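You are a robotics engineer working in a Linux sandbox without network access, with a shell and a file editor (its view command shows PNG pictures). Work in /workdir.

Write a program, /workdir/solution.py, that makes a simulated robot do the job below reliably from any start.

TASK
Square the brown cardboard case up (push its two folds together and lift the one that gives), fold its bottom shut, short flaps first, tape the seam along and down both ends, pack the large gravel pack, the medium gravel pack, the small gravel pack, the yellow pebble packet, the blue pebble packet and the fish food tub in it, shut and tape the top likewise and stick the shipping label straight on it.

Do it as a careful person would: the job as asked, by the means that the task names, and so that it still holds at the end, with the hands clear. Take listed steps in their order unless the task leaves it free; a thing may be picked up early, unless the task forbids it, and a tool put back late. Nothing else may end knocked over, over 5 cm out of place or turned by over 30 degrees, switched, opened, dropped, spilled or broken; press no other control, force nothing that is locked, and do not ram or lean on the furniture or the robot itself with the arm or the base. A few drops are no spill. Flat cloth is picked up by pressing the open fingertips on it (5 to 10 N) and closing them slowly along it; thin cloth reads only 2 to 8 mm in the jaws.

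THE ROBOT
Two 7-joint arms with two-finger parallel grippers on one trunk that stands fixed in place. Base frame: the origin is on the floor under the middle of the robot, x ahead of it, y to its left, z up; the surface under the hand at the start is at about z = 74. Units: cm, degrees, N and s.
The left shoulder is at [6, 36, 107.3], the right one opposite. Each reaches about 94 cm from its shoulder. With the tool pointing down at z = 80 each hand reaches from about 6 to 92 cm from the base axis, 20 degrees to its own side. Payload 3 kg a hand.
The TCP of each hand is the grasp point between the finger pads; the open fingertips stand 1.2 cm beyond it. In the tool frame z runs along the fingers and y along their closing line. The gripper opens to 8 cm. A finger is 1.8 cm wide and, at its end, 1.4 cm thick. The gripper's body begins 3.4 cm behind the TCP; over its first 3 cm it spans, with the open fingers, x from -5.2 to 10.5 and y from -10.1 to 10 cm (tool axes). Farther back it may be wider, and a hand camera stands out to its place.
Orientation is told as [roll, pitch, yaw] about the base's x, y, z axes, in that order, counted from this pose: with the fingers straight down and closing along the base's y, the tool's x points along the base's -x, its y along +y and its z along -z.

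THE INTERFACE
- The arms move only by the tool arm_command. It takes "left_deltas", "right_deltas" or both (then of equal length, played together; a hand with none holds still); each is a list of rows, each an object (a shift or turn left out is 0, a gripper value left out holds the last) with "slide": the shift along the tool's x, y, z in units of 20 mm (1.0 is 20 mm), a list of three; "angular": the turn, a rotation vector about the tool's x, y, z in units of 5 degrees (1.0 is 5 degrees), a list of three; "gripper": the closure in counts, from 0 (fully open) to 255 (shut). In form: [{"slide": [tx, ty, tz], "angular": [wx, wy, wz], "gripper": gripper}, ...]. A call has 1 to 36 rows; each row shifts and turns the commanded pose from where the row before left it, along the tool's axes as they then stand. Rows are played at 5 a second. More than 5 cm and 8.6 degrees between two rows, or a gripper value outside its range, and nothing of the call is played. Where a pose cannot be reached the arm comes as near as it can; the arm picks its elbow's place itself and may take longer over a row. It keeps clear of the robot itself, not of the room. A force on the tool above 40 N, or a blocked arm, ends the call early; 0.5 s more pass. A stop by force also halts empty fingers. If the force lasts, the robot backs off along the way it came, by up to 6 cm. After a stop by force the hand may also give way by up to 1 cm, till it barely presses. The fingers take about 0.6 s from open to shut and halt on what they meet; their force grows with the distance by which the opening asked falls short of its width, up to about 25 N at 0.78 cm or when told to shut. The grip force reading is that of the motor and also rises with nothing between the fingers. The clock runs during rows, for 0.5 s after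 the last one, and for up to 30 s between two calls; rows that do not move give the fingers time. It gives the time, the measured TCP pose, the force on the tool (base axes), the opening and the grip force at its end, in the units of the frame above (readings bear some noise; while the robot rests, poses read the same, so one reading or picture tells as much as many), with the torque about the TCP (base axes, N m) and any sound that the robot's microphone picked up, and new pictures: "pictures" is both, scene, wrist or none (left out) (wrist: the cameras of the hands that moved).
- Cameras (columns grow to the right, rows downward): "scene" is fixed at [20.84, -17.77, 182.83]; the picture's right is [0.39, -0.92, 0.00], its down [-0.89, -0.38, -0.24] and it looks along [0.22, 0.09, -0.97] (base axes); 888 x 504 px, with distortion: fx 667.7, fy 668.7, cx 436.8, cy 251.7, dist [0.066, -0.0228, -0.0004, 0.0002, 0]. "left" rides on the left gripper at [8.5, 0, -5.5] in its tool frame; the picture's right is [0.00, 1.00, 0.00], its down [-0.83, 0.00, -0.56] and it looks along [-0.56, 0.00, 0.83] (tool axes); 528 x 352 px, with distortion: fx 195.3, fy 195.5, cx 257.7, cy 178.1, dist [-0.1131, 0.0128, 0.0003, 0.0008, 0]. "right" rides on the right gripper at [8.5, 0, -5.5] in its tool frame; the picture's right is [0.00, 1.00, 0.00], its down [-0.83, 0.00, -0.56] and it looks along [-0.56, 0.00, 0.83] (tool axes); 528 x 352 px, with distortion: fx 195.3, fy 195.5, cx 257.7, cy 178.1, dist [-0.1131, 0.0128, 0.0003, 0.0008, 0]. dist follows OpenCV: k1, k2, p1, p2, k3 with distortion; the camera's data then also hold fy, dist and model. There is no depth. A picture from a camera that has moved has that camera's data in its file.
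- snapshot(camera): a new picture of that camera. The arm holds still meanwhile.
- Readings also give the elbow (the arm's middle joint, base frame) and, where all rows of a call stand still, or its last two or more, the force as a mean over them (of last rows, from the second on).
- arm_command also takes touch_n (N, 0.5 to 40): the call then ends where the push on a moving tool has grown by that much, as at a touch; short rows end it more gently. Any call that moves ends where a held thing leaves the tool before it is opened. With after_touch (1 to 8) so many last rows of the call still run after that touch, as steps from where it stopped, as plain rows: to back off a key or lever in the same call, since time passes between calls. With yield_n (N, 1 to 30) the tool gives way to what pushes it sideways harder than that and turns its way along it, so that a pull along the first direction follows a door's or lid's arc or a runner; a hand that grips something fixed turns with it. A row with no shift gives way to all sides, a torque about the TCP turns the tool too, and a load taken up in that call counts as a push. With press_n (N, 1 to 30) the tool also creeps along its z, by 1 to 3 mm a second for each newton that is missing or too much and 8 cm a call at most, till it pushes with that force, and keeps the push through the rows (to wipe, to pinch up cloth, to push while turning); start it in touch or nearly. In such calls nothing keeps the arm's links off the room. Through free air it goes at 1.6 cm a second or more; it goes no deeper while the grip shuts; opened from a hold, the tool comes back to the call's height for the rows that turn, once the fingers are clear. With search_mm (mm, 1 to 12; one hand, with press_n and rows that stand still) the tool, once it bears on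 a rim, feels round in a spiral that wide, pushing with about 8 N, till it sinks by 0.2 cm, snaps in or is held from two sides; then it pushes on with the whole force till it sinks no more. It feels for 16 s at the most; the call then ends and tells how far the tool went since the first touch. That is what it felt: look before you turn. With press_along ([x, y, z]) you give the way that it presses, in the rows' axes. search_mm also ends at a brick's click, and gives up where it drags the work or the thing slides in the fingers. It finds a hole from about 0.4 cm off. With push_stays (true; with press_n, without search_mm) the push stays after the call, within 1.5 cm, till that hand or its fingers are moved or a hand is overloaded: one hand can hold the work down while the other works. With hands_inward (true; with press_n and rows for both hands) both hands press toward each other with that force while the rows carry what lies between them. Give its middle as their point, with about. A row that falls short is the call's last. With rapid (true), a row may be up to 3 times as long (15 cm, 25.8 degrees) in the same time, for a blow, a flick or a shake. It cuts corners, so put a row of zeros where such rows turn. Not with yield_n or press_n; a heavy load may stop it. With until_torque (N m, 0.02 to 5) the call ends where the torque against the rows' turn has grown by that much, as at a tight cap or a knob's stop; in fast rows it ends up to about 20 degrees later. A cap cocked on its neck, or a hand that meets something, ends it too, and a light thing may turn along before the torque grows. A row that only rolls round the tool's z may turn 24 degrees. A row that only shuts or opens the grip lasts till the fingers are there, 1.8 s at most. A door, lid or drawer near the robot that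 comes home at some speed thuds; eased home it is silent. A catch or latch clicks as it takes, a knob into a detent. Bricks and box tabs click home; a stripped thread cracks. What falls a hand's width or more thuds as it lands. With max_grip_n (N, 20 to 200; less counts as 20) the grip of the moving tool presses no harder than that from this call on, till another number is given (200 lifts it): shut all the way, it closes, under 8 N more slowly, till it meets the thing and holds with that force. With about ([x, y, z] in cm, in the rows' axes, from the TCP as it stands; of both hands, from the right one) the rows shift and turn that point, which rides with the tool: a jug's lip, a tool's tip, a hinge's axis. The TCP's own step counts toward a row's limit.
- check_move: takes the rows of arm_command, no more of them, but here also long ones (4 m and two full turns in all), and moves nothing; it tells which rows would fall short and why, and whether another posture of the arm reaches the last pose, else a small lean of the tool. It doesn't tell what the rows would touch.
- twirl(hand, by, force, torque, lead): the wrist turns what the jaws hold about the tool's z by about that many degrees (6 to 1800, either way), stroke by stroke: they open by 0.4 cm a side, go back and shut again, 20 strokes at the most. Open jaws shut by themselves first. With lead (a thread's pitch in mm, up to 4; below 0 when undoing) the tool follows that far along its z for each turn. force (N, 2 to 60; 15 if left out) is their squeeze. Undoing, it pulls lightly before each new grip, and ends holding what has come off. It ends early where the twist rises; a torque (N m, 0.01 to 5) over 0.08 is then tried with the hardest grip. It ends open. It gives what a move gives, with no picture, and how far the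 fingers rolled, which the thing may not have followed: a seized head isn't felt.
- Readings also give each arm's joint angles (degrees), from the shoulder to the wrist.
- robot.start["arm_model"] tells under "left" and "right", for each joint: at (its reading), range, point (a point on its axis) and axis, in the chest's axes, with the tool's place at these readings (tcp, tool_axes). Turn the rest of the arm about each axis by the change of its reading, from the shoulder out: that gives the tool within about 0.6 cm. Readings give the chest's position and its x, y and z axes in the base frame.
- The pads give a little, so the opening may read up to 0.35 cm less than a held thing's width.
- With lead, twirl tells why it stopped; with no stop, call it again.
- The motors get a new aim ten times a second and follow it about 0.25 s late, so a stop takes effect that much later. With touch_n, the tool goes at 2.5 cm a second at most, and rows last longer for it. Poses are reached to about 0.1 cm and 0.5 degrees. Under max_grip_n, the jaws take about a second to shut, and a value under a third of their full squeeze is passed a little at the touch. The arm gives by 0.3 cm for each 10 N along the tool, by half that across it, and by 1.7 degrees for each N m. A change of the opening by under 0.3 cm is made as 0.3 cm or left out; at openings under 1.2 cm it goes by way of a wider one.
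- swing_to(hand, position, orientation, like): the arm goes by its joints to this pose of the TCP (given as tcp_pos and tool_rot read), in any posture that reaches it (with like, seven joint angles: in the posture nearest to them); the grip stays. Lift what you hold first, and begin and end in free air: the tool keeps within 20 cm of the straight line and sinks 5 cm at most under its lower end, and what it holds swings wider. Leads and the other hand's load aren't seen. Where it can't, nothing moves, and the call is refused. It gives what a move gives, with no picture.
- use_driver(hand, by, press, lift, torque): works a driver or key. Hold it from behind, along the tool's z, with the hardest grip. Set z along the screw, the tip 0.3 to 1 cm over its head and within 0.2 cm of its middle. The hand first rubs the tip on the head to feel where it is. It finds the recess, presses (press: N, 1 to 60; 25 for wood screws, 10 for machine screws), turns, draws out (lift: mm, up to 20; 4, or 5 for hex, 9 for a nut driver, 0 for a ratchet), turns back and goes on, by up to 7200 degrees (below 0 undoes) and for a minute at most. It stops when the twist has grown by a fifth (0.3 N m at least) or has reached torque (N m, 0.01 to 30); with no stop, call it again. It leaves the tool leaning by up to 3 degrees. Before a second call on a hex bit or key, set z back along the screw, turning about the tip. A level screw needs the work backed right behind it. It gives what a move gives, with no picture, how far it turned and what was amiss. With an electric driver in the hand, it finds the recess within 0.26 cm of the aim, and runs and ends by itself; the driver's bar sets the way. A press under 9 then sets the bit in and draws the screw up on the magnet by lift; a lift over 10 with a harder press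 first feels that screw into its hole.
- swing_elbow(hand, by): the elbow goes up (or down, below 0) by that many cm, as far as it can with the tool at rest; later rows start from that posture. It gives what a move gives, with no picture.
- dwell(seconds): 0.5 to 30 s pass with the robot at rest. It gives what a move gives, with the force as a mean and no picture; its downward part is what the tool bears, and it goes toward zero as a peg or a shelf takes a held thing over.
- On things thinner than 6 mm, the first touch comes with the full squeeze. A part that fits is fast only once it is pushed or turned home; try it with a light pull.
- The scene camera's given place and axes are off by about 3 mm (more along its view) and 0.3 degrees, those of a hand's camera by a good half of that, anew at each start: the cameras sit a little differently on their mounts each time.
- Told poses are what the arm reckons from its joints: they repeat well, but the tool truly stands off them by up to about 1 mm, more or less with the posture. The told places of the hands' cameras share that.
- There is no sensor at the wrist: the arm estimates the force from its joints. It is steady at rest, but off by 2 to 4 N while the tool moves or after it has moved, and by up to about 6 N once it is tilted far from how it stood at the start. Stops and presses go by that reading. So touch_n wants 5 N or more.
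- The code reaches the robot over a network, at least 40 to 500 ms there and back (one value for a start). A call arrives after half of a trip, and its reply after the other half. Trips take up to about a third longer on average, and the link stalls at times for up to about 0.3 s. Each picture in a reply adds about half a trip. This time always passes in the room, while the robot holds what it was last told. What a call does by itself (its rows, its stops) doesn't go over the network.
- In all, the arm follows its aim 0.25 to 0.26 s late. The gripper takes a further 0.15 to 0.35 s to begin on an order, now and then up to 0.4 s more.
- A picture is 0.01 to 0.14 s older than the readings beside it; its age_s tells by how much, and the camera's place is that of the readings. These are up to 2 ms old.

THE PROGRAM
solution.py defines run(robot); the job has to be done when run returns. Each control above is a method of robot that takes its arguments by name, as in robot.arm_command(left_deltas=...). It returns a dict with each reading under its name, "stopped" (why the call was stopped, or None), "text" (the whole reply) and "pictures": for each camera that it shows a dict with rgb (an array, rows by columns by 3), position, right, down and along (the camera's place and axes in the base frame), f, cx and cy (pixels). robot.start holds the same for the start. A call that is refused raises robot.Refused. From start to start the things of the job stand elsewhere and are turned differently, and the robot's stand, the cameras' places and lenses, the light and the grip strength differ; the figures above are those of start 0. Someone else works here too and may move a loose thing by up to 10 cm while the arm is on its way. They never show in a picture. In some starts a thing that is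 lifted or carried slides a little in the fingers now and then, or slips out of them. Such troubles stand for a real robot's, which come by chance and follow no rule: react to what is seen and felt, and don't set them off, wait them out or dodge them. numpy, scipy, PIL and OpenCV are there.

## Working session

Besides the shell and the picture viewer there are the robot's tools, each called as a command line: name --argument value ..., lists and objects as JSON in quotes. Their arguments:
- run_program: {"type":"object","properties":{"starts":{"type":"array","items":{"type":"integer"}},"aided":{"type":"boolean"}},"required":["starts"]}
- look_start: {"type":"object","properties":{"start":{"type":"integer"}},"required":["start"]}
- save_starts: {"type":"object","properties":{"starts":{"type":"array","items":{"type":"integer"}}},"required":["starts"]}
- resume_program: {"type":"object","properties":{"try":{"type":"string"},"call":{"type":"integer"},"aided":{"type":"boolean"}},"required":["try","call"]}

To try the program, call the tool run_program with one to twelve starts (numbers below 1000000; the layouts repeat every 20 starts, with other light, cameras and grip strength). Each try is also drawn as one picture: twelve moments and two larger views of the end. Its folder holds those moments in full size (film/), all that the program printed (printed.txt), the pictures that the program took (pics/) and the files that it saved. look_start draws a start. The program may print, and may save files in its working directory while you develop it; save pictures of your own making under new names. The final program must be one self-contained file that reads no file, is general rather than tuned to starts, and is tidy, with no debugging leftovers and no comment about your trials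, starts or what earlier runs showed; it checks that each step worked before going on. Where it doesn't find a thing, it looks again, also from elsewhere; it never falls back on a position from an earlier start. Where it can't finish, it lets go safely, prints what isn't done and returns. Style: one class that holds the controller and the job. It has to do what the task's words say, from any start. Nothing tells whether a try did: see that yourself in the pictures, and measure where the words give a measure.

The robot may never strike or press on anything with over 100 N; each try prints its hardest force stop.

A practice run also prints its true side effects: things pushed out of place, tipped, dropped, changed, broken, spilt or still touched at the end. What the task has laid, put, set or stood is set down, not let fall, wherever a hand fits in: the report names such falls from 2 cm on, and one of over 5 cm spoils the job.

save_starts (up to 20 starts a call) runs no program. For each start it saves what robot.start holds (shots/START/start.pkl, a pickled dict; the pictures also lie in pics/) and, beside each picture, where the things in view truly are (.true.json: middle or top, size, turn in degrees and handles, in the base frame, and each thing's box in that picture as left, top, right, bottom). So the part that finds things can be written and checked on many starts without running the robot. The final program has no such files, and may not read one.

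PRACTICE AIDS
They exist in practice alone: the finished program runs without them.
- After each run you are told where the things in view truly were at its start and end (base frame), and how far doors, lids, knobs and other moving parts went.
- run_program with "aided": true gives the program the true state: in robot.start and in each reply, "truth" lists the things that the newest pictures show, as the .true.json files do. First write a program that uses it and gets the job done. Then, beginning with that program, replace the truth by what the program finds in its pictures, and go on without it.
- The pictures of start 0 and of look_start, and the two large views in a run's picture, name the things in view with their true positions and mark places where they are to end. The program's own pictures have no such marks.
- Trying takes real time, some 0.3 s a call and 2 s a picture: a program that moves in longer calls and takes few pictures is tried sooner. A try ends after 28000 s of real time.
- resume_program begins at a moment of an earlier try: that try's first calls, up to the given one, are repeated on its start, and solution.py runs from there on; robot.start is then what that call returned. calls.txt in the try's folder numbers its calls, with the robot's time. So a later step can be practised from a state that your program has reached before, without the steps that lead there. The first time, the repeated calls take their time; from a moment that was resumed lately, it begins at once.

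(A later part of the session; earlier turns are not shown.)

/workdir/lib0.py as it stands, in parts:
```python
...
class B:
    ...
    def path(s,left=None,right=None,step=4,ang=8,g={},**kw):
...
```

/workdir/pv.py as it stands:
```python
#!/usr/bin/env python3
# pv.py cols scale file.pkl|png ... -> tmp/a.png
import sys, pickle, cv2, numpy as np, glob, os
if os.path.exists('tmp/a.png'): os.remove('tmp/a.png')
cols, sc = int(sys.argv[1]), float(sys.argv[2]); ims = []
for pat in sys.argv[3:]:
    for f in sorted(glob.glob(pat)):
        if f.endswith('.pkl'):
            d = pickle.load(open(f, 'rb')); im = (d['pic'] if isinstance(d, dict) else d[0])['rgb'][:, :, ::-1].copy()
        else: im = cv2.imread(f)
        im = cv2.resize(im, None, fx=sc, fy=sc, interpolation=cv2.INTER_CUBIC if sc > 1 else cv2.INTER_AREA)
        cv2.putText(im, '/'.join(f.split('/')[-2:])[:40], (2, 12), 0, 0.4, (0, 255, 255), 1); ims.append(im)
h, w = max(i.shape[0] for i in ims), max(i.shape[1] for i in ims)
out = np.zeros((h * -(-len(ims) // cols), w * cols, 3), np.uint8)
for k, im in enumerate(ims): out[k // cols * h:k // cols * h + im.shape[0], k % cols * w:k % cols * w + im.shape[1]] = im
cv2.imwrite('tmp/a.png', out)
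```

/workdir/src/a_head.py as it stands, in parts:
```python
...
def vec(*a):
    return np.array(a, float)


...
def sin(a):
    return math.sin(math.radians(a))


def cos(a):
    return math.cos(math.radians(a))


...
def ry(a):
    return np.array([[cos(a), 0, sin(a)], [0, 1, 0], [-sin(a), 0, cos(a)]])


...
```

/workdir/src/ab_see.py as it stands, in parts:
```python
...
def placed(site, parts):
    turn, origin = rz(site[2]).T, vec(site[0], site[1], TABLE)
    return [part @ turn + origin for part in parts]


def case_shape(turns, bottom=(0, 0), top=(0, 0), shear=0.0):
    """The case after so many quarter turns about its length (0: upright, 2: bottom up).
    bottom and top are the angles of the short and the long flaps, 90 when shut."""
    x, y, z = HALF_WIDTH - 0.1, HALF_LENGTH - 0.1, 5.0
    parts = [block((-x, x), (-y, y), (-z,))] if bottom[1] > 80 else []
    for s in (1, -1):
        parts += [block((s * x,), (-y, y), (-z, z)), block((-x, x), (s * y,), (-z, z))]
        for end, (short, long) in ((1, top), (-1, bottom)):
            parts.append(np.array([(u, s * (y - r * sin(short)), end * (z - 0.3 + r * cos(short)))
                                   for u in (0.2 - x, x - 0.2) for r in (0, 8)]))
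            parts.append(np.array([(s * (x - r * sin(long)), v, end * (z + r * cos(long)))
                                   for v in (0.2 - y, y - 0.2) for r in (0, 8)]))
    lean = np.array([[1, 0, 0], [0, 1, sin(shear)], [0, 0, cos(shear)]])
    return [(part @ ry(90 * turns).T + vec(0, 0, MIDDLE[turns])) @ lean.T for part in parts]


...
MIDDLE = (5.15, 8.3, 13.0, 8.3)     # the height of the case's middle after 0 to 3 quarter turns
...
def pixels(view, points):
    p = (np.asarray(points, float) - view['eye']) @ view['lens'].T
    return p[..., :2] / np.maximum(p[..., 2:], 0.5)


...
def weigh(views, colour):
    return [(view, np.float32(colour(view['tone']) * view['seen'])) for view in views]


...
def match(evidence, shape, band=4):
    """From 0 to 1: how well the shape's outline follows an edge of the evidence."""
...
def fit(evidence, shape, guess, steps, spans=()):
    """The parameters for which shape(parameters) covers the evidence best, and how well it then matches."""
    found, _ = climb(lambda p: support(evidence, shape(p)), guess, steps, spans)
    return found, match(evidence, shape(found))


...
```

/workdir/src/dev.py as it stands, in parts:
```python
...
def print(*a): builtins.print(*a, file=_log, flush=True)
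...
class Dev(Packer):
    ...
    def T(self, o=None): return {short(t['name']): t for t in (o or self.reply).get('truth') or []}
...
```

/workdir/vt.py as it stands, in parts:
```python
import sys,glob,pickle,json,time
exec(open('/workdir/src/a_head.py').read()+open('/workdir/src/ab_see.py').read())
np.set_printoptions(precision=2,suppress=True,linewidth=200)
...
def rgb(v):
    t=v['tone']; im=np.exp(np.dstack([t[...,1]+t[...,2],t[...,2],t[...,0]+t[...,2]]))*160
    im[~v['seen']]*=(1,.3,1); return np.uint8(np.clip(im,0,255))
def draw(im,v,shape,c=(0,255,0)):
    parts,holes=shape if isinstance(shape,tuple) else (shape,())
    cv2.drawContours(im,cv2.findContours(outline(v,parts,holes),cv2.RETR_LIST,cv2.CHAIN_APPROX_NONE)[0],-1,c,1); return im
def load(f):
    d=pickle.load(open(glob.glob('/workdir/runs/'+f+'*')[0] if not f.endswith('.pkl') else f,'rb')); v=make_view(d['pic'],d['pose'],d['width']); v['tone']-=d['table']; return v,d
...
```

View /workdir/tmp/a.png

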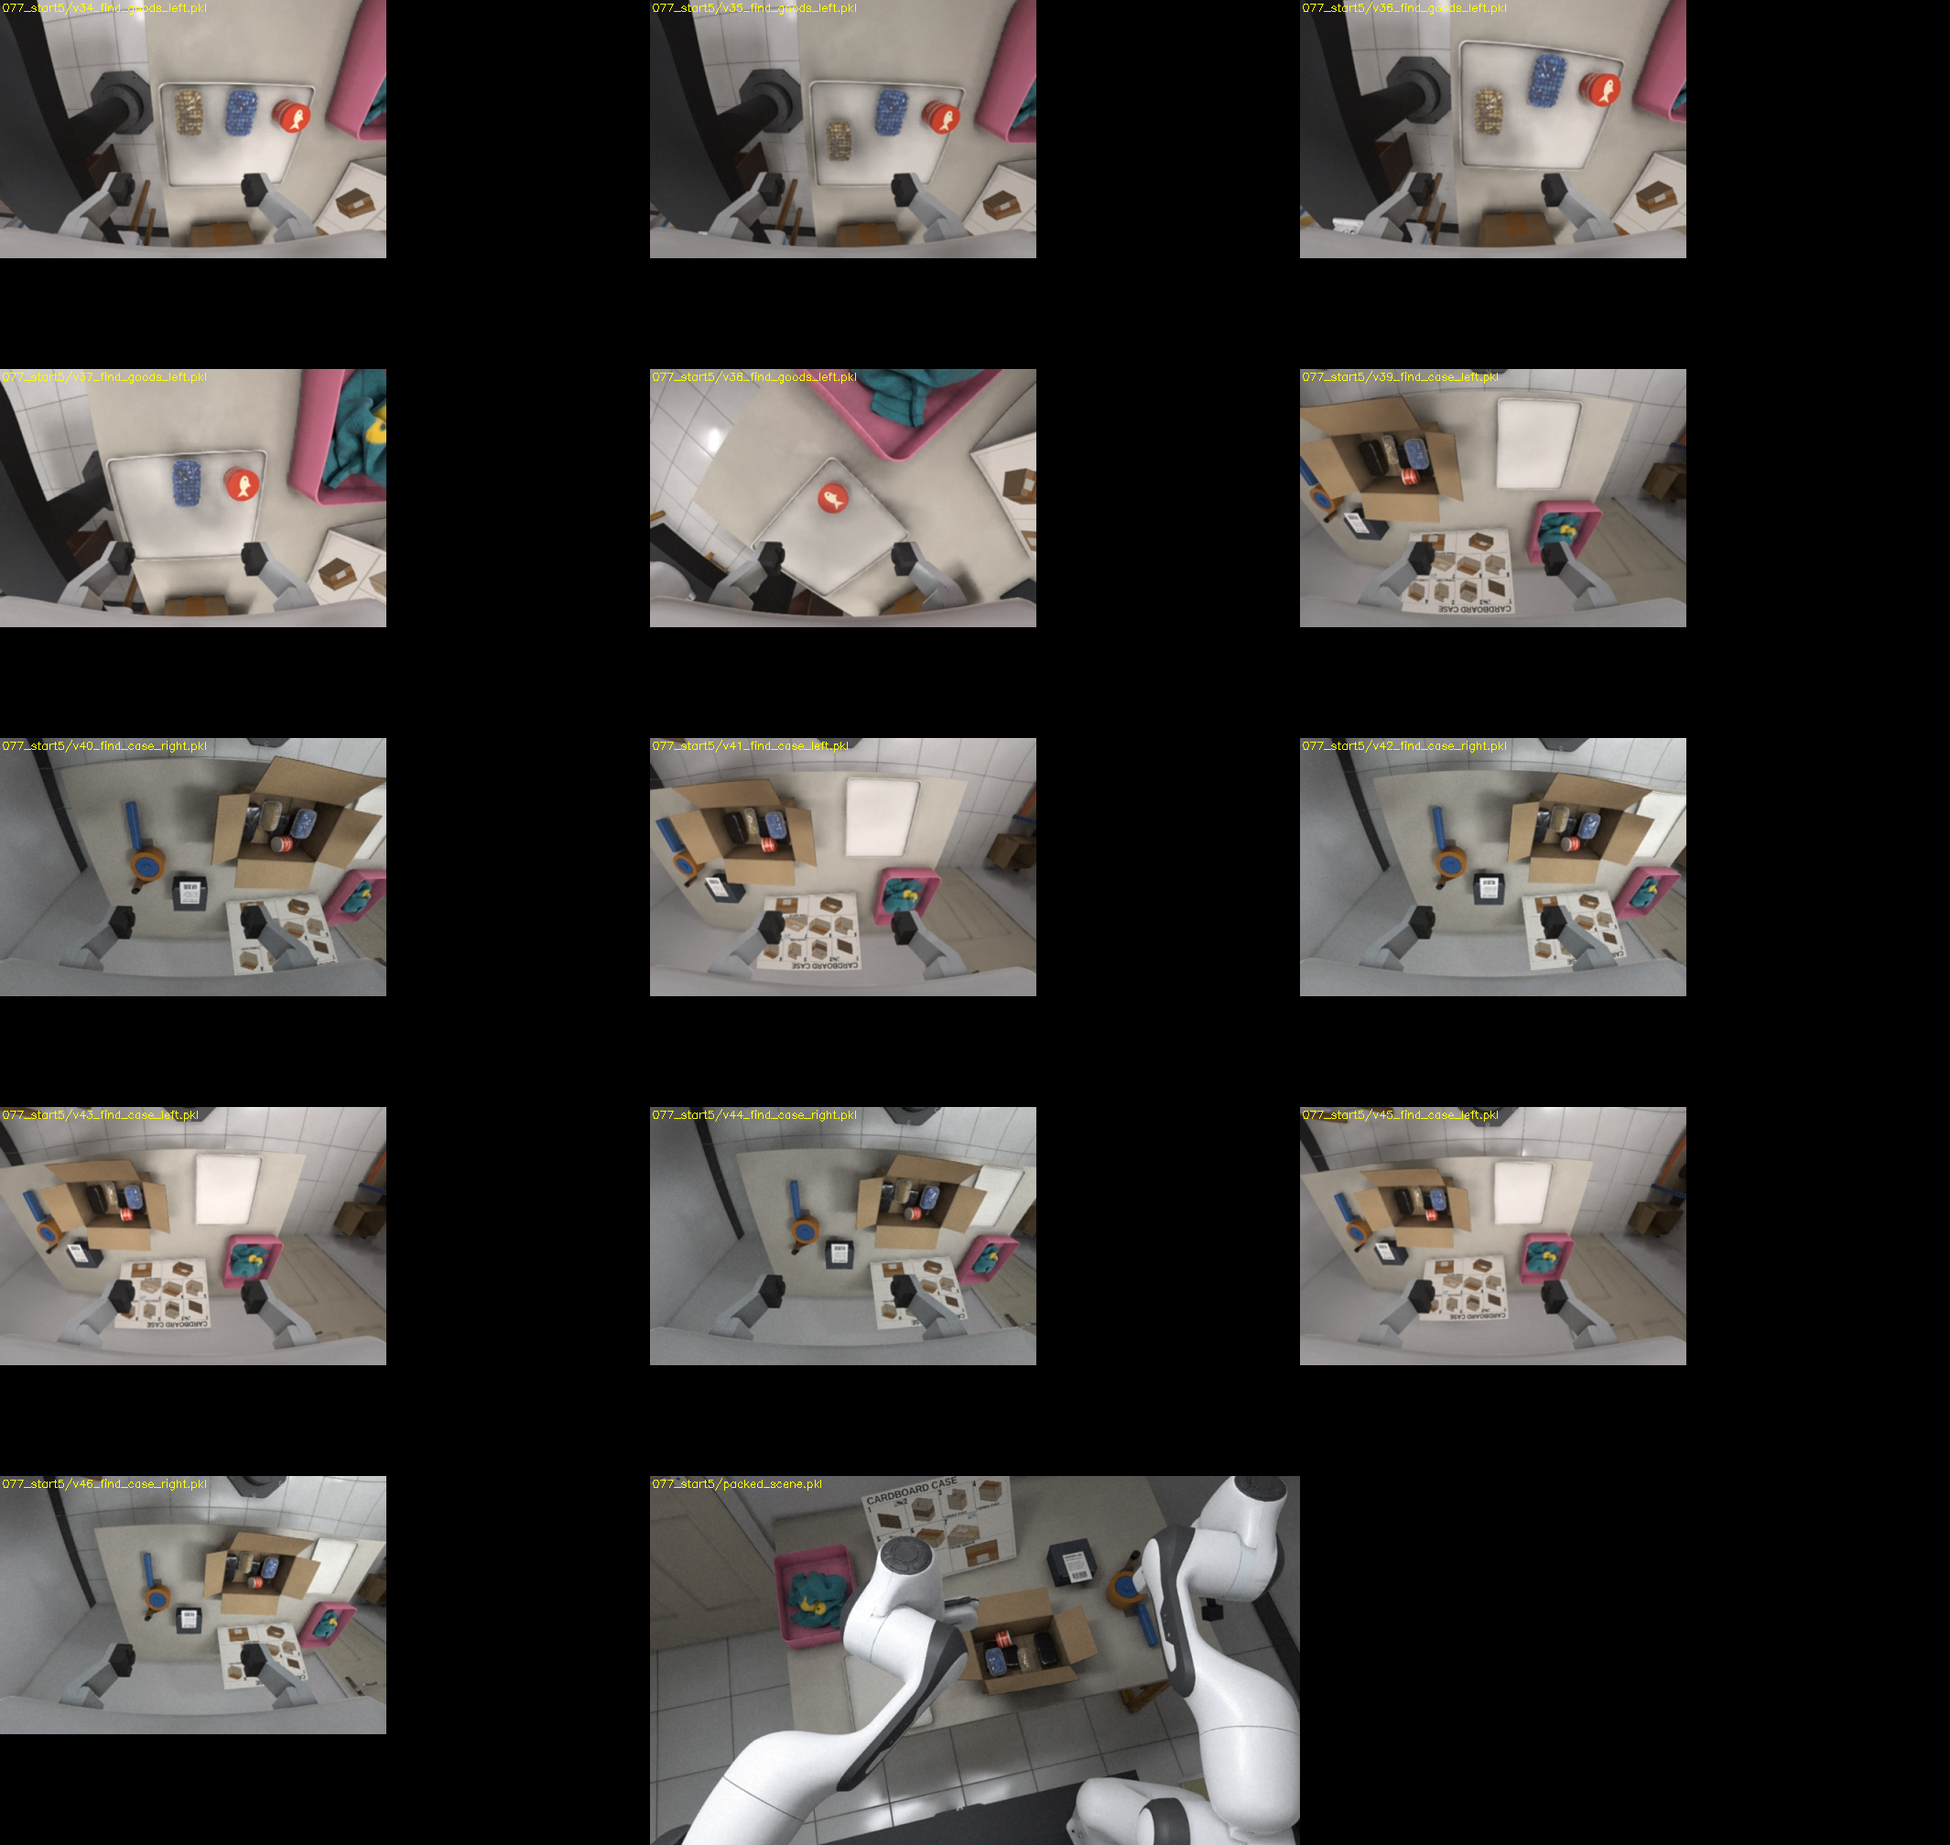

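```bash
cd /workdir; for d in runs/07[1567]*; do echo $d; grep -B1 -A2 "^Tape" $d/log.txt | cut -c1-150; done; ./pv.py 2 0.9 'runs/077_start5/v15*' 'runs/077_start5/v16*' 'runs/077_start5/v19*' 'runs/077_start5/v20*'
```

```text
runs/071_start15
runs/071_start5
runs/075_start10
runs/075_start25
runs/075_start5
runs/075_start7
runs/076_start5
runs/077_start1
runs/077_start15
c161 case(45.8 -30.8 -0.0) err(-0.0 -0.1 0.2) q0.64 bB=90 fB=90 lB=91 lW=88 rB=90
Tape: 0.0 cm of the seam are bare, and it runs 6.8 and 6.5 cm down the ends.
c180 case(46.0 -31.3 0.3) err(-0.1 -0.1 0.0) q0.63 fB=90 lB=91 lW=88 rB=90
c199 case(45.9 -31.4 0.2) err(-0.0 -0.1 -0.0) q0.63 bT=1 lW=88
runs/077_start5
c162 case(52.7 -25.0 0.9) err(0.0 -0.2 0.7) q0.57 bB=86 fB=90 lB=90 lW=88 rB=91
Tape: 0.0 cm of the seam are bare, and it runs 6.5 and 6.5 cm down the ends.
c181 case(52.8 -25.0 0.1) err(-0.0 -0.2 -0.4) q0.58 fB=90 fT=1 lB=90 lW=88 rB=90
c200 case(52.8 -25.2 0.2) err(0.2 -0.2 -0.1) q0.45 fT=1 lW=88
runs/077_start8
c182 case(53.1 -21.2 -1.6) err(0.1 -0.3 -1.2) q0.55 bB=90 fB=90 lB=93 lW=88 rB=92
Tape: 13.5 cm of the seam are bare, and it runs 1.0 and 6.0 cm down the ends.
c192 tape gun(64.9 -56.9 9.2) err(nan nan nan) q0.54 
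c253 case(53.1 -21.1 -1.4) err(0.1 -0.3 -1.1) q0.57 bB=90 fB=90 lB=93 lW=88 rB=92
Tape: 0.0 cm of the seam are bare, and it runs 7.0 and 6.2 cm down the ends.
c272 case(52.9 -21.4 0.2) err(0.0 -0.3 0.4) q0.46 fB=90 fT=1 lB=93 lW=88 rB=91
c291 case(52.8 -21.4 -0.9) err(-0.0 -0.2 -1.1) q0.53 fT=1 lW=88
```

View /workdir/tmp/a.png

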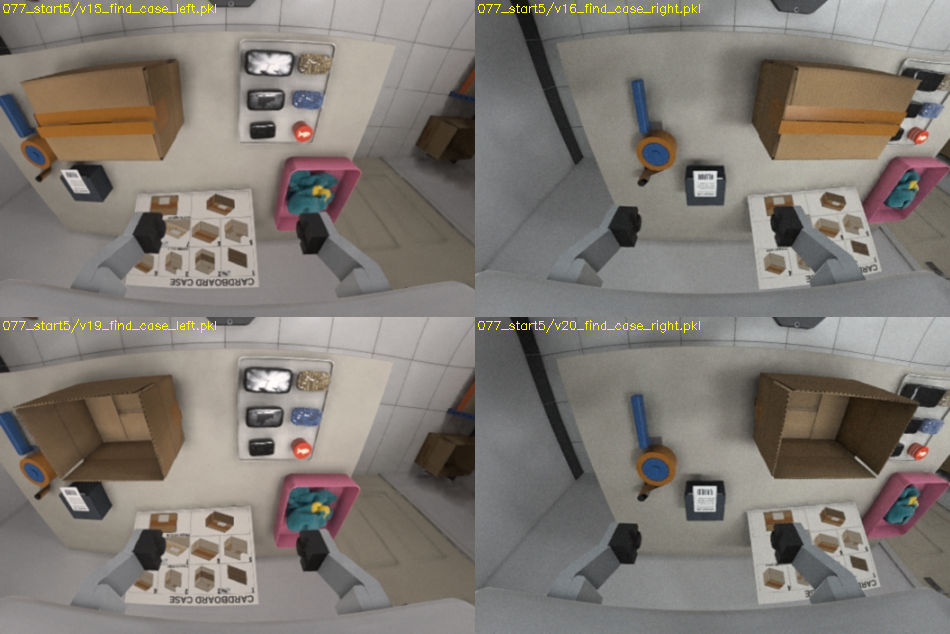

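```bash
cd /workdir; python3 - <<'E'
p='src/ab_see.py'; s=open(p).read()
s=s.replace('''    lean = np.array([[1, 0, 0], [0, 1, sin(shear)], [0, 0, cos(shear)]])
    return [(part @ ry(90 * turns).T + vec(0, 0, MIDDLE[turns])) @ lean.T for part in parts]''','''    turn = ry(90 * turns) @ np.array([[cos(shear), 0, 0], [sin(shear), 1, 0], [0, 0, 1]])
    return [part @ turn.T + vec(0, 0, MIDDLE[turns]) for part in parts]''')
open(p,'w').write(s)
E
cat > tmp/t9.py <<'E'
import sys; sys.path.insert(0,'/workdir')
from vt import *
from multiprocessing import Pool
cv2.setNumThreads(1)
def one(f):
    n=int(f.split('/v')[1][:2]); g=glob.glob(f.split('/v')[0]+'/v%02d*'%(n+1))[0]
    (v,d),(w,e)=load(f),load(g); T={**d['truth'],**e['truth']}
    if 'lW' not in T or 'rW' not in T: return
    l,r=vec(*T['lW']['centre']),vec(*T['rW']['centre']); dd=l-r; tr=vec(*((l+r)/2)[:2],math.degrees(math.atan2(-dd[0],dd[1])))
    ev=weigh([v,w],card); s='%s t%d lW%.1f'%(f[5:22],d['case']['turns'],T['lW']['now'])
    for sh in (0,None):
        sp=lambda p: placed(p[:3],case_shape(**d['case'],shear=p[3] if sh is None else sh))
        p,q=fit(ev,sp,(*d['site'],0),(1.5,1.5,4,4)); s+=' | %s q%.2f'%(np.round(p[:3]-tr,1),q)+(' sh%.1f'%p[3] if sh is None else '')
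    return s
for s in Pool(2).map(one,sorted(glob.glob('runs/077*/v*find_case_left*')+glob.glob('runs/075_start[17]*/v*find_case_left*'))):
    if s: print(s)
E
python3 tmp/t9.py
```

```text
077_start1/v05_fi t1 lW91.1 | [ 0.1 -0.2 -0.4] q0.54 | [ 0.1 -0.2 -0. ] q0.57 sh-1.5
077_start1/v07_fi t2 lW85.6 | [ 0.3 -0.1 -1. ] q0.51 | [ 0.2 -0.2 -0.6] q0.53 sh4.5
077_start1/v09_fi t2 lW87.6 | [ 0.1 -0.3 -1.1] q0.54 | [ 0.1 -0.4 -1.1] q0.54 sh3.7
077_start15/v05_f t1 lW90.1 | [-0.1 -0.  -0.3] q0.66 | [-0.1 -0.  -0.3] q0.66 sh-0.3
077_start15/v07_f t2 lW83.6 | [ 0.1  0.1 -0.2] q0.52 | [-0.  -0.1  0.1] q0.65 sh6.7
077_start15/v09_f t2 lW88.6 | [-0.1 -0.1  0.3] q0.63 | [-0.1 -0.1  0.4] q0.64 sh1.8
077_start15/v15_f t2 lW88.5 | [-0.  -0.1  0.2] q0.64 | [-0.  -0.1  0.2] q0.65 sh2.2
077_start15/v17_f t3 lW88.5 | [-0.1 -0.1  0.1] q0.63 | [-0.1 -0.1  0.1] q0.66 sh1.4
077_start15/v19_f t0 lW88.5 | [-0.  -0.1  0.5] q0.63 | [-0.1 -0.2  0.1] q0.64 sh2.2
077_start15/v21_f t0 lW88.5 | [ 0.  -0.2  0.1] q0.46 | [ 0.  -0.1  0.1] q0.47 sh0.2
077_start5/v05_fi t1 lW90.4 | [-0.1 -0.3 -0.4] q0.64 | [ 0.  -0.3 -0.1] q0.64 sh0.1
077_start5/v07_fi t2 lW85.4 | [-0.  -0.2  0.3] q0.55 | [-0.  -0.3  0.7] q0.64 sh5.4
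077_start5/v09_fi t2 lW89.1 | [-0.  -0.1  1. ] q0.58 | [-0.  -0.2  1.1] q0.58 sh1.8
077_start5/v15_fi t2 lW87.6 | [ 0.  -0.2  0.7] q0.57 | [ 0.  -0.3  0.6] q0.60 sh3.7
077_start5/v17_fi t3 lW87.6 | [ 0.  -0.2 -0.1] q0.59 | [-0.  -0.2 -0.3] q0.63 sh2.5
077_start5/v19_fi t0 lW87.6 | [ 0.2 -0.2  0.6] q0.45 | [ 0.2 -0.2  0.3] q0.45 sh1.8
077_start5/v21_fi t0 lW87.6 | [ 0.9 -0.3  0.9] q0.30 | [ 0.9 -0.3  0.7] q0.30 sh1.7
077_start5/v23_fi t0 lW87.6 | [ 1.  -0.4  0.6] q0.33 | [ 1.  -0.3  0.8] q0.34 sh2.3
077_start5/v25_fi t0 lW87.6 | [ 1.1 -0.3  1.1] q0.36 | [ 1.1 -0.3  0.8] q0.37 sh1.9
077_start5/v39_fi t0 lW87.6 | [ 0.9 -0.4  1. ] q0.31 | [ 0.9 -0.4  0.8] q0.31 sh1.2
077_start5/v41_fi t0 lW87.6 | [ 1.  -0.5  0.8] q0.35 | [ 1.  -0.5  0.7] q0.36 sh2.3
077_start5/v43_fi t0 lW87.6 | [ 1.  -0.5  0.8] q0.37 | [ 1.  -0.5  1.1] q0.37 sh1.4
077_start8/v05_fi t1 lW90.7 | [ 0.1 -0.1  0.3] q0.49 | [ 0.1 -0.2  0. ] q0.49 sh0.8
077_start8/v07_fi t2 lW88.4 | [ 0.1 -0.1 -1.1] q0.59 | [ 0.  -0.1 -0.6] q0.60 sh1.7
077_start8/v09_fi t2 lW87.9 | [ 0.  -0.1 -1.3] q0.54 | [ 0.  -0.2 -1.3] q0.55 sh2.3
077_start8/v15_fi t2 lW87.9 | [ 0.1 -0.4 -1.1] q0.55 | [ 0.1 -0.3 -1.1] q0.56 sh3.7
077_start8/v21_fi t2 lW87.9 | [ 0.1 -0.3 -1.1] q0.57 | [ 0.1 -0.2 -1.1] q0.60 sh4.2
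077_start8/v23_fi t3 lW87.9 | [ 0.  -0.1  0.5] q0.45 | [0.1 0.1 0.5] q0.44 sh1.9
077_start8/v25_fi t0 lW87.9 | [ 0.  -0.2 -1.1] q0.53 | [ 0.  -0.2 -1.1] q0.53 sh1.8
077_start8/v27_fi t0 lW87.8 | [ 0.1 -0.2  0.5] q0.34 | [ 0.2 -0.   0.2] q0.34 sh1.5
077_start8/v29_fi t0 lW87.8 | [ 0.1 -0.   0.4] q0.43 | [ 0.1 -0.   0.4] q0.43 sh1.1
```

```bash
cd /workdir; cat > tmp/t10.py <<'E'
import sys; sys.path.insert(0,'/workdir')
from vt import *
rows=[]
for pat in sys.argv[1:]:
    f=glob.glob('runs/'+pat+'*')[0]
    n=int(f.split('/v')[1][:2]); g=glob.glob(f.split('/v')[0]+'/v%02d*'%(n+1))[0]
    (v,d),(w,e)=load(f),load(g); ev=weigh([v,w],card); T={**d['truth'],**e['truth']}
    sp=lambda p: placed(p[:3],case_shape(**d['case'],shear=p[3]))
    p,q=fit(ev,sp,(*d['site'],0),(1.5,1.5,4,4)); print(p,q,{k:t['now'] for k,t in T.items() if 'now' in t})
    a=[draw(rgb(x),x,sp(p)) for x in (v,w)]; b=[np.dstack([np.uint8(127+127*x[1])]*3) for x in ev]
    rows.append(np.hstack([a[0][:260,:360],b[0][:260,:360],a[1][:260,360:]]))
cv2.imwrite('tmp/a.png',np.vstack(rows))
E
python3 tmp/t10.py 077_start8/v27 077_start5/v21 077_start8/v23
```

```text
[ 53.02 -21.39  -0.06   1.52] 0.3420189 {'lT': -57.0, 'rT': -56.7, 'lW': 87.8, 'rW': 87.8, 'bT': -58.0, 'fT': -58.4}
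[ 53.3  -25.42   1.19   1.65] 0.3017718 {'lT': -60.7, 'rT': -62.1, 'rW': 87.6, 'lW': 87.6, 'bT': -50.6, 'fT': -68.4}
[ 52.96 -21.08   0.24   1.94] 0.44293427 {'rW': 87.9, 'lW': 87.9, 'rT': -0.0, 'lT': 0.1, 'fT': 1.0, 'lB': 92.9, 'rB': 90.8, 'fB': 90.4}
```

View /workdir/tmp/a.png

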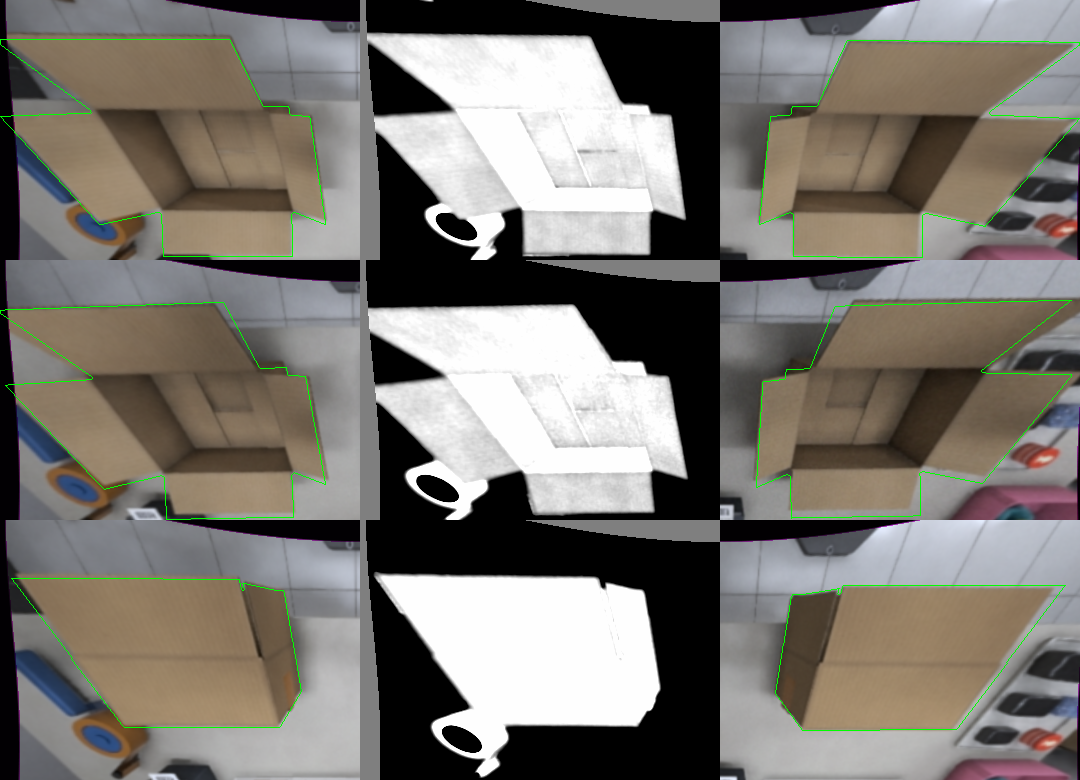

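```bash
cd /workdir; cat > tmp/t9.py <<'E'
import sys; sys.path.insert(0,'/workdir')
from vt import *
from multiprocessing import Pool
cv2.setNumThreads(1)
ST=[dict(turns=1),dict(turns=2),dict(turns=2,bottom=(90,53)),dict(turns=2,bottom=(90,90)),dict(turns=3,bottom=(90,90)),dict(turns=0,bottom=(90,90)),dict(turns=0,bottom=(90,90),top=(-57,-57))]
def one(f):
    n=int(f.split('/v')[1][:2]); g=glob.glob(f.split('/v')[0]+'/v%02d*'%(n+1))[0]
    (v,d),(w,e)=load(f),load(g); ev=weigh([v,w],card); s=f[5:22]
    for st in ST:
        sp=lambda p: placed(p[:3],case_shape(**st,shear=p[3]))
        p,q=fit(ev,sp,(*d['site'],0),(1.5,1.5,4,4)); s+=' %s%.2f'%('*' if {'bottom':(0,0),'top':(0,0),**st}==d['case'] else ' ',match(ev,sp(p),9))
    return s
for s in Pool(2).map(one,sorted(glob.glob('runs/077_start[58]/v[012]*find_case_left*'))): print(s)
E
time python3 tmp/t9.py
```

```text
077_start5/v05_fi *0.81  0.21  0.31  0.37  0.62  0.40  0.30
077_start5/v07_fi  0.37 *0.82  0.39  0.47  0.43  0.47  0.22
077_start5/v09_fi  0.38  0.35 *0.77  0.73  0.61  0.73  0.32
077_start5/v15_fi  0.36  0.37  0.66 *0.79  0.62  0.80  0.34
077_start5/v17_fi  0.54  0.32  0.52  0.57 *0.82  0.60  0.28
077_start5/v19_fi  0.37  0.35  0.62  0.72  0.60 *0.71  0.34
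077_start5/v21_fi  0.34  0.25  0.24  0.33  0.24  0.21 *0.54
077_start5/v23_fi  0.37  0.08  0.30  0.28  0.30  0.30 *0.57
077_start5/v25_fi  0.39  0.31  0.29  0.25  0.31  0.30 *0.60
077_start5/v27_fi  0.38  0.33  0.30  0.31  0.28  0.30 *0.62
077_start5/v29_fi  0.35  0.28  0.36  0.34  0.30  0.30 *0.63
077_start8/v05_fi *0.74  0.24  0.39  0.34  0.56  0.28  0.26
077_start8/v07_fi  0.34 *0.79  0.39  0.48  0.43  0.48  0.21
077_start8/v09_fi  0.36  0.33 *0.77  0.71  0.59  0.71  0.37
077_start8/v15_fi  0.36  0.34  0.66 *0.78  0.62  0.80  0.21
077_start8/v21_fi  0.36  0.35  0.68 *0.80  0.62  0.80  0.35
077_start8/v23_fi  0.45  0.33  0.56  0.53 *0.71  0.56  0.22
077_start8/v25_fi  0.37  0.35  0.64  0.74  0.62 *0.76  0.20
077_start8/v27_fi  0.31  0.20  0.29  0.29  0.17  0.25 *0.62
077_start8/v29_fi  0.34  0.21  0.25  0.24  0.32  0.29 *0.67
real	0m8.391s
user	0m14.683s
sys	0m0.169s
```

```bash
cd /workdir; grep -E "TROUBLE|slid|Trying" runs/07[1-7]*/log.txt | sed -E 's/[bflr][BWT]=-?[0-9]+ //g; s/runs.//; s/.log.txt//' | cut -c1-230 | head -40; head -c 1500 runs/077_start1/printed.txt; tail -22 runs/077_start1/log.txt | cut -c1-200
```

```text
075_start25:take_gun:791 L(34.0 20.0 116.0) F(0 0 0) R(61.4 -65.8 107.0) F(0 1 1) TROUBLE stopped in row 14 (right hand): the held thing left the tool heard: thud
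075_start5:take_gun:791 L(45.9 20.0 122.0) F(-1 0 0) R(60.7 -65.7 90.8) F(-1 1 -1) TROUBLE stopped in row 6 (right hand): the held thing left the tool
077_start1:take_gun:843 L(46.9 -17.8 93.9) F(1 -2 5) R(42.8 -69.1 89.2) F(0 1 0) c113 TROUBLE stopped in row 5 (right hand): the held thing left the tool
077_start1:Trying again, as stopped in row 5 (right hand): the held thing left the tool.
077_start1:Trying again, as the tape gun was not seen as it should be.
077_start1:Trying again, as the tape gun was not seen as it should be.
077_start1:Trying again, as the tape gun was not seen as it should be.
077_start1:Trying again, as the tape gun was not seen as it should be.
077_start1:Trying again, as the tape gun was not seen as it should be.
077_start15:Trying again, as the medium gravel pack was not found.
077_start15:Trying again, as the medium gravel pack was not found.
077_start15:find_good:1003 L(39.9 -29.8 107.8) F(1 3 -2) R(34.0 -48.1 116.1) F(-2 -2 0) c300 TROUBLE the left hand fell short of its aim
077_start15:Trying again, as the left hand fell short of its aim.
077_start15:back_out:480 L(39.9 -29.9 107.9) F(1 3 -3) R(34.0 -48.1 116.0) F(-1 -2 1) c302 TROUBLE the left hand fell short of its aim
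077_start15:Trying again, as the left hand fell short of its aim.
077_start15:back_out:480 L(39.9 -29.9 107.9) F(1 3 -2) R(34.0 -48.1 116.0) F(-1 -2 1) c304 TROUBLE the left hand fell short of its aim
077_start5:Trying again, as the yellow pebble packet is not in the fingers.
077_start8:find_good:1003 L(59.8 -25.1 107.8) F(-2 -1 1) R(34.0 -48.0 116.0) F(-1 -2 -1) c360 TROUBLE the left hand fell short of its aim
077_start8:Trying again, as the left hand fell short of its aim.
077_start8:back_out:480 L(59.6 -24.9 108.6) F(-2 -1 0) R(34.0 -48.0 116.0) F(-2 -1 0) c362 TROUBLE the left hand fell short of its aim
077_start8:Trying again, as the left hand fell short of its aim.
077_start8:back_out:480 L(59.5 -24.8 109.5) F(-1 -2 0) R(34.0 -48.0 116.0) F(-2 -1 0) c364 TROUBLE the left hand fell short of its aim
077_start8:Trying again, as the left hand fell short of its aim.
077_start8:back_out:480 L(59.3 -24.6 110.2) F(-2 -2 1) R(34.0 -48.0 116.0) F(0 -1 0) c366 TROUBLE the left hand fell short of its aim
077_start8:Trying again, as the left hand fell short of its aim.
077_start8:back_out:480 L(59.4 -24.4 110.5) F(-1 -1 2) R(34.0 -48.0 116.0) F(0 -1 0) c368 TROUBLE the left hand fell short of its aim
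survey edge 24.2 (25.9) flat (0.1 -0.1 0.1) gun (nan nan nan) label (-0.4 -0.2 -1.1) (0.0 -0.3 -0.6) (0.4 0.0 -84.1) (0.0 -0.5 -0.8) (0.0 -0.4 -4.9) (-0.0 -0.2 -3.0) (-0.1 -0.3 -5.4) bench (46.0 -25.5
c14 flat case(45.7 -1.8 -5.1) err(0.1 -0.0 -0.1) q0.58 
c50 case(43.8 -25.9 -0.2) err(0.1 -0.2 -0.5) q0.55 lW=91
c69 case(46.3 -25.3 -0.1) err(0.3 -0.1 -1.1) q0.51 lW=86
c97 case(46.6 -25.3 -2.1) err(0.1 -0.3 -1.1) q0.54 bB=53 fB=52 lB=91 lW=88 rB=92
c105 tape gun(45.5 -66.7 12.3) err(nan nan nan) q0.55 
take_gun:843 L(46.9 -17.8 93.9) F(1 -2 5) R(42.8 -69.1 89.2) F(0 1 0) bB=85 fB=86 lB=91 lW=88 rB=92 c113 TROUBLE stopped in row 5 (right hand): the held thing left the tool
    q (4 37 50 109 -25 33 -27) (-21 7 -21 142 50 26 -98) []
Trying again, as stopped in row 5 (right hand): the held thing left the tool.
Trying again, as the tape gun was not seen as it should be.
Trying again, as the tape gun was not seen as it should be.
Trying again, as the tape gun was not seen as it should be.
Trying again, as the tape gun was not seen as it should be.
Trying again, as the tape gun was not seen as it should be.
ABORT the tape gun was not seen as it should be ['do_bottom:1127', 'seal:973', 'use_gun:958', 'retry:489', 'recover:954', 'find_gun:600']
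  truth abort t=447 bB=90 fB=90 lB=91 lW=88 rB=92
```

```bash
cd /workdir; ls runs/077_start1 | grep -E "^v1[0-9]|abort" | tr '\n' ' '; cat > tmp/t11.py <<'E'
import sys; sys.path.insert(0,'/workdir')
from vt import *
ims=[]
for p in sys.argv[1:]:
    v,d=load(p); t=d['truth'].get('gun'); print(t and {k:t[k] for k in t if k not in('box','name')})
    c=pixels(v,t['centre'] if t else (*d['gun'][:2],77)).astype(int); im=np.pad(rgb(v),((100,100),(100,100),(0,0)))
    ims.append(cv2.resize(im[c[1]+10:c[1]+190,c[0]+20:c[0]+180],None,fx=2,fy=2,interpolation=cv2.INTER_CUBIC))
cv2.imwrite('tmp/a.png',np.hstack(ims))
E
python3 tmp/t11.py 077_start1/v11 077_start1/v12 077_start1/v14
```

```text
abort.png abort_left.pkl abort_right.pkl abort_scene.pkl v10_find_case_right.pkl v11_find_gun_right.pkl v12_find_gun_right.pkl v13_find_gun_right.pkl v14_find_gun_right.pkl v15_find_gun_right.pkl v16_find_gun_right.pkl v17_find_gun_right.pkl v18_find_gun_right.pkl v19_find_gun_right.pkl None
None
None
```

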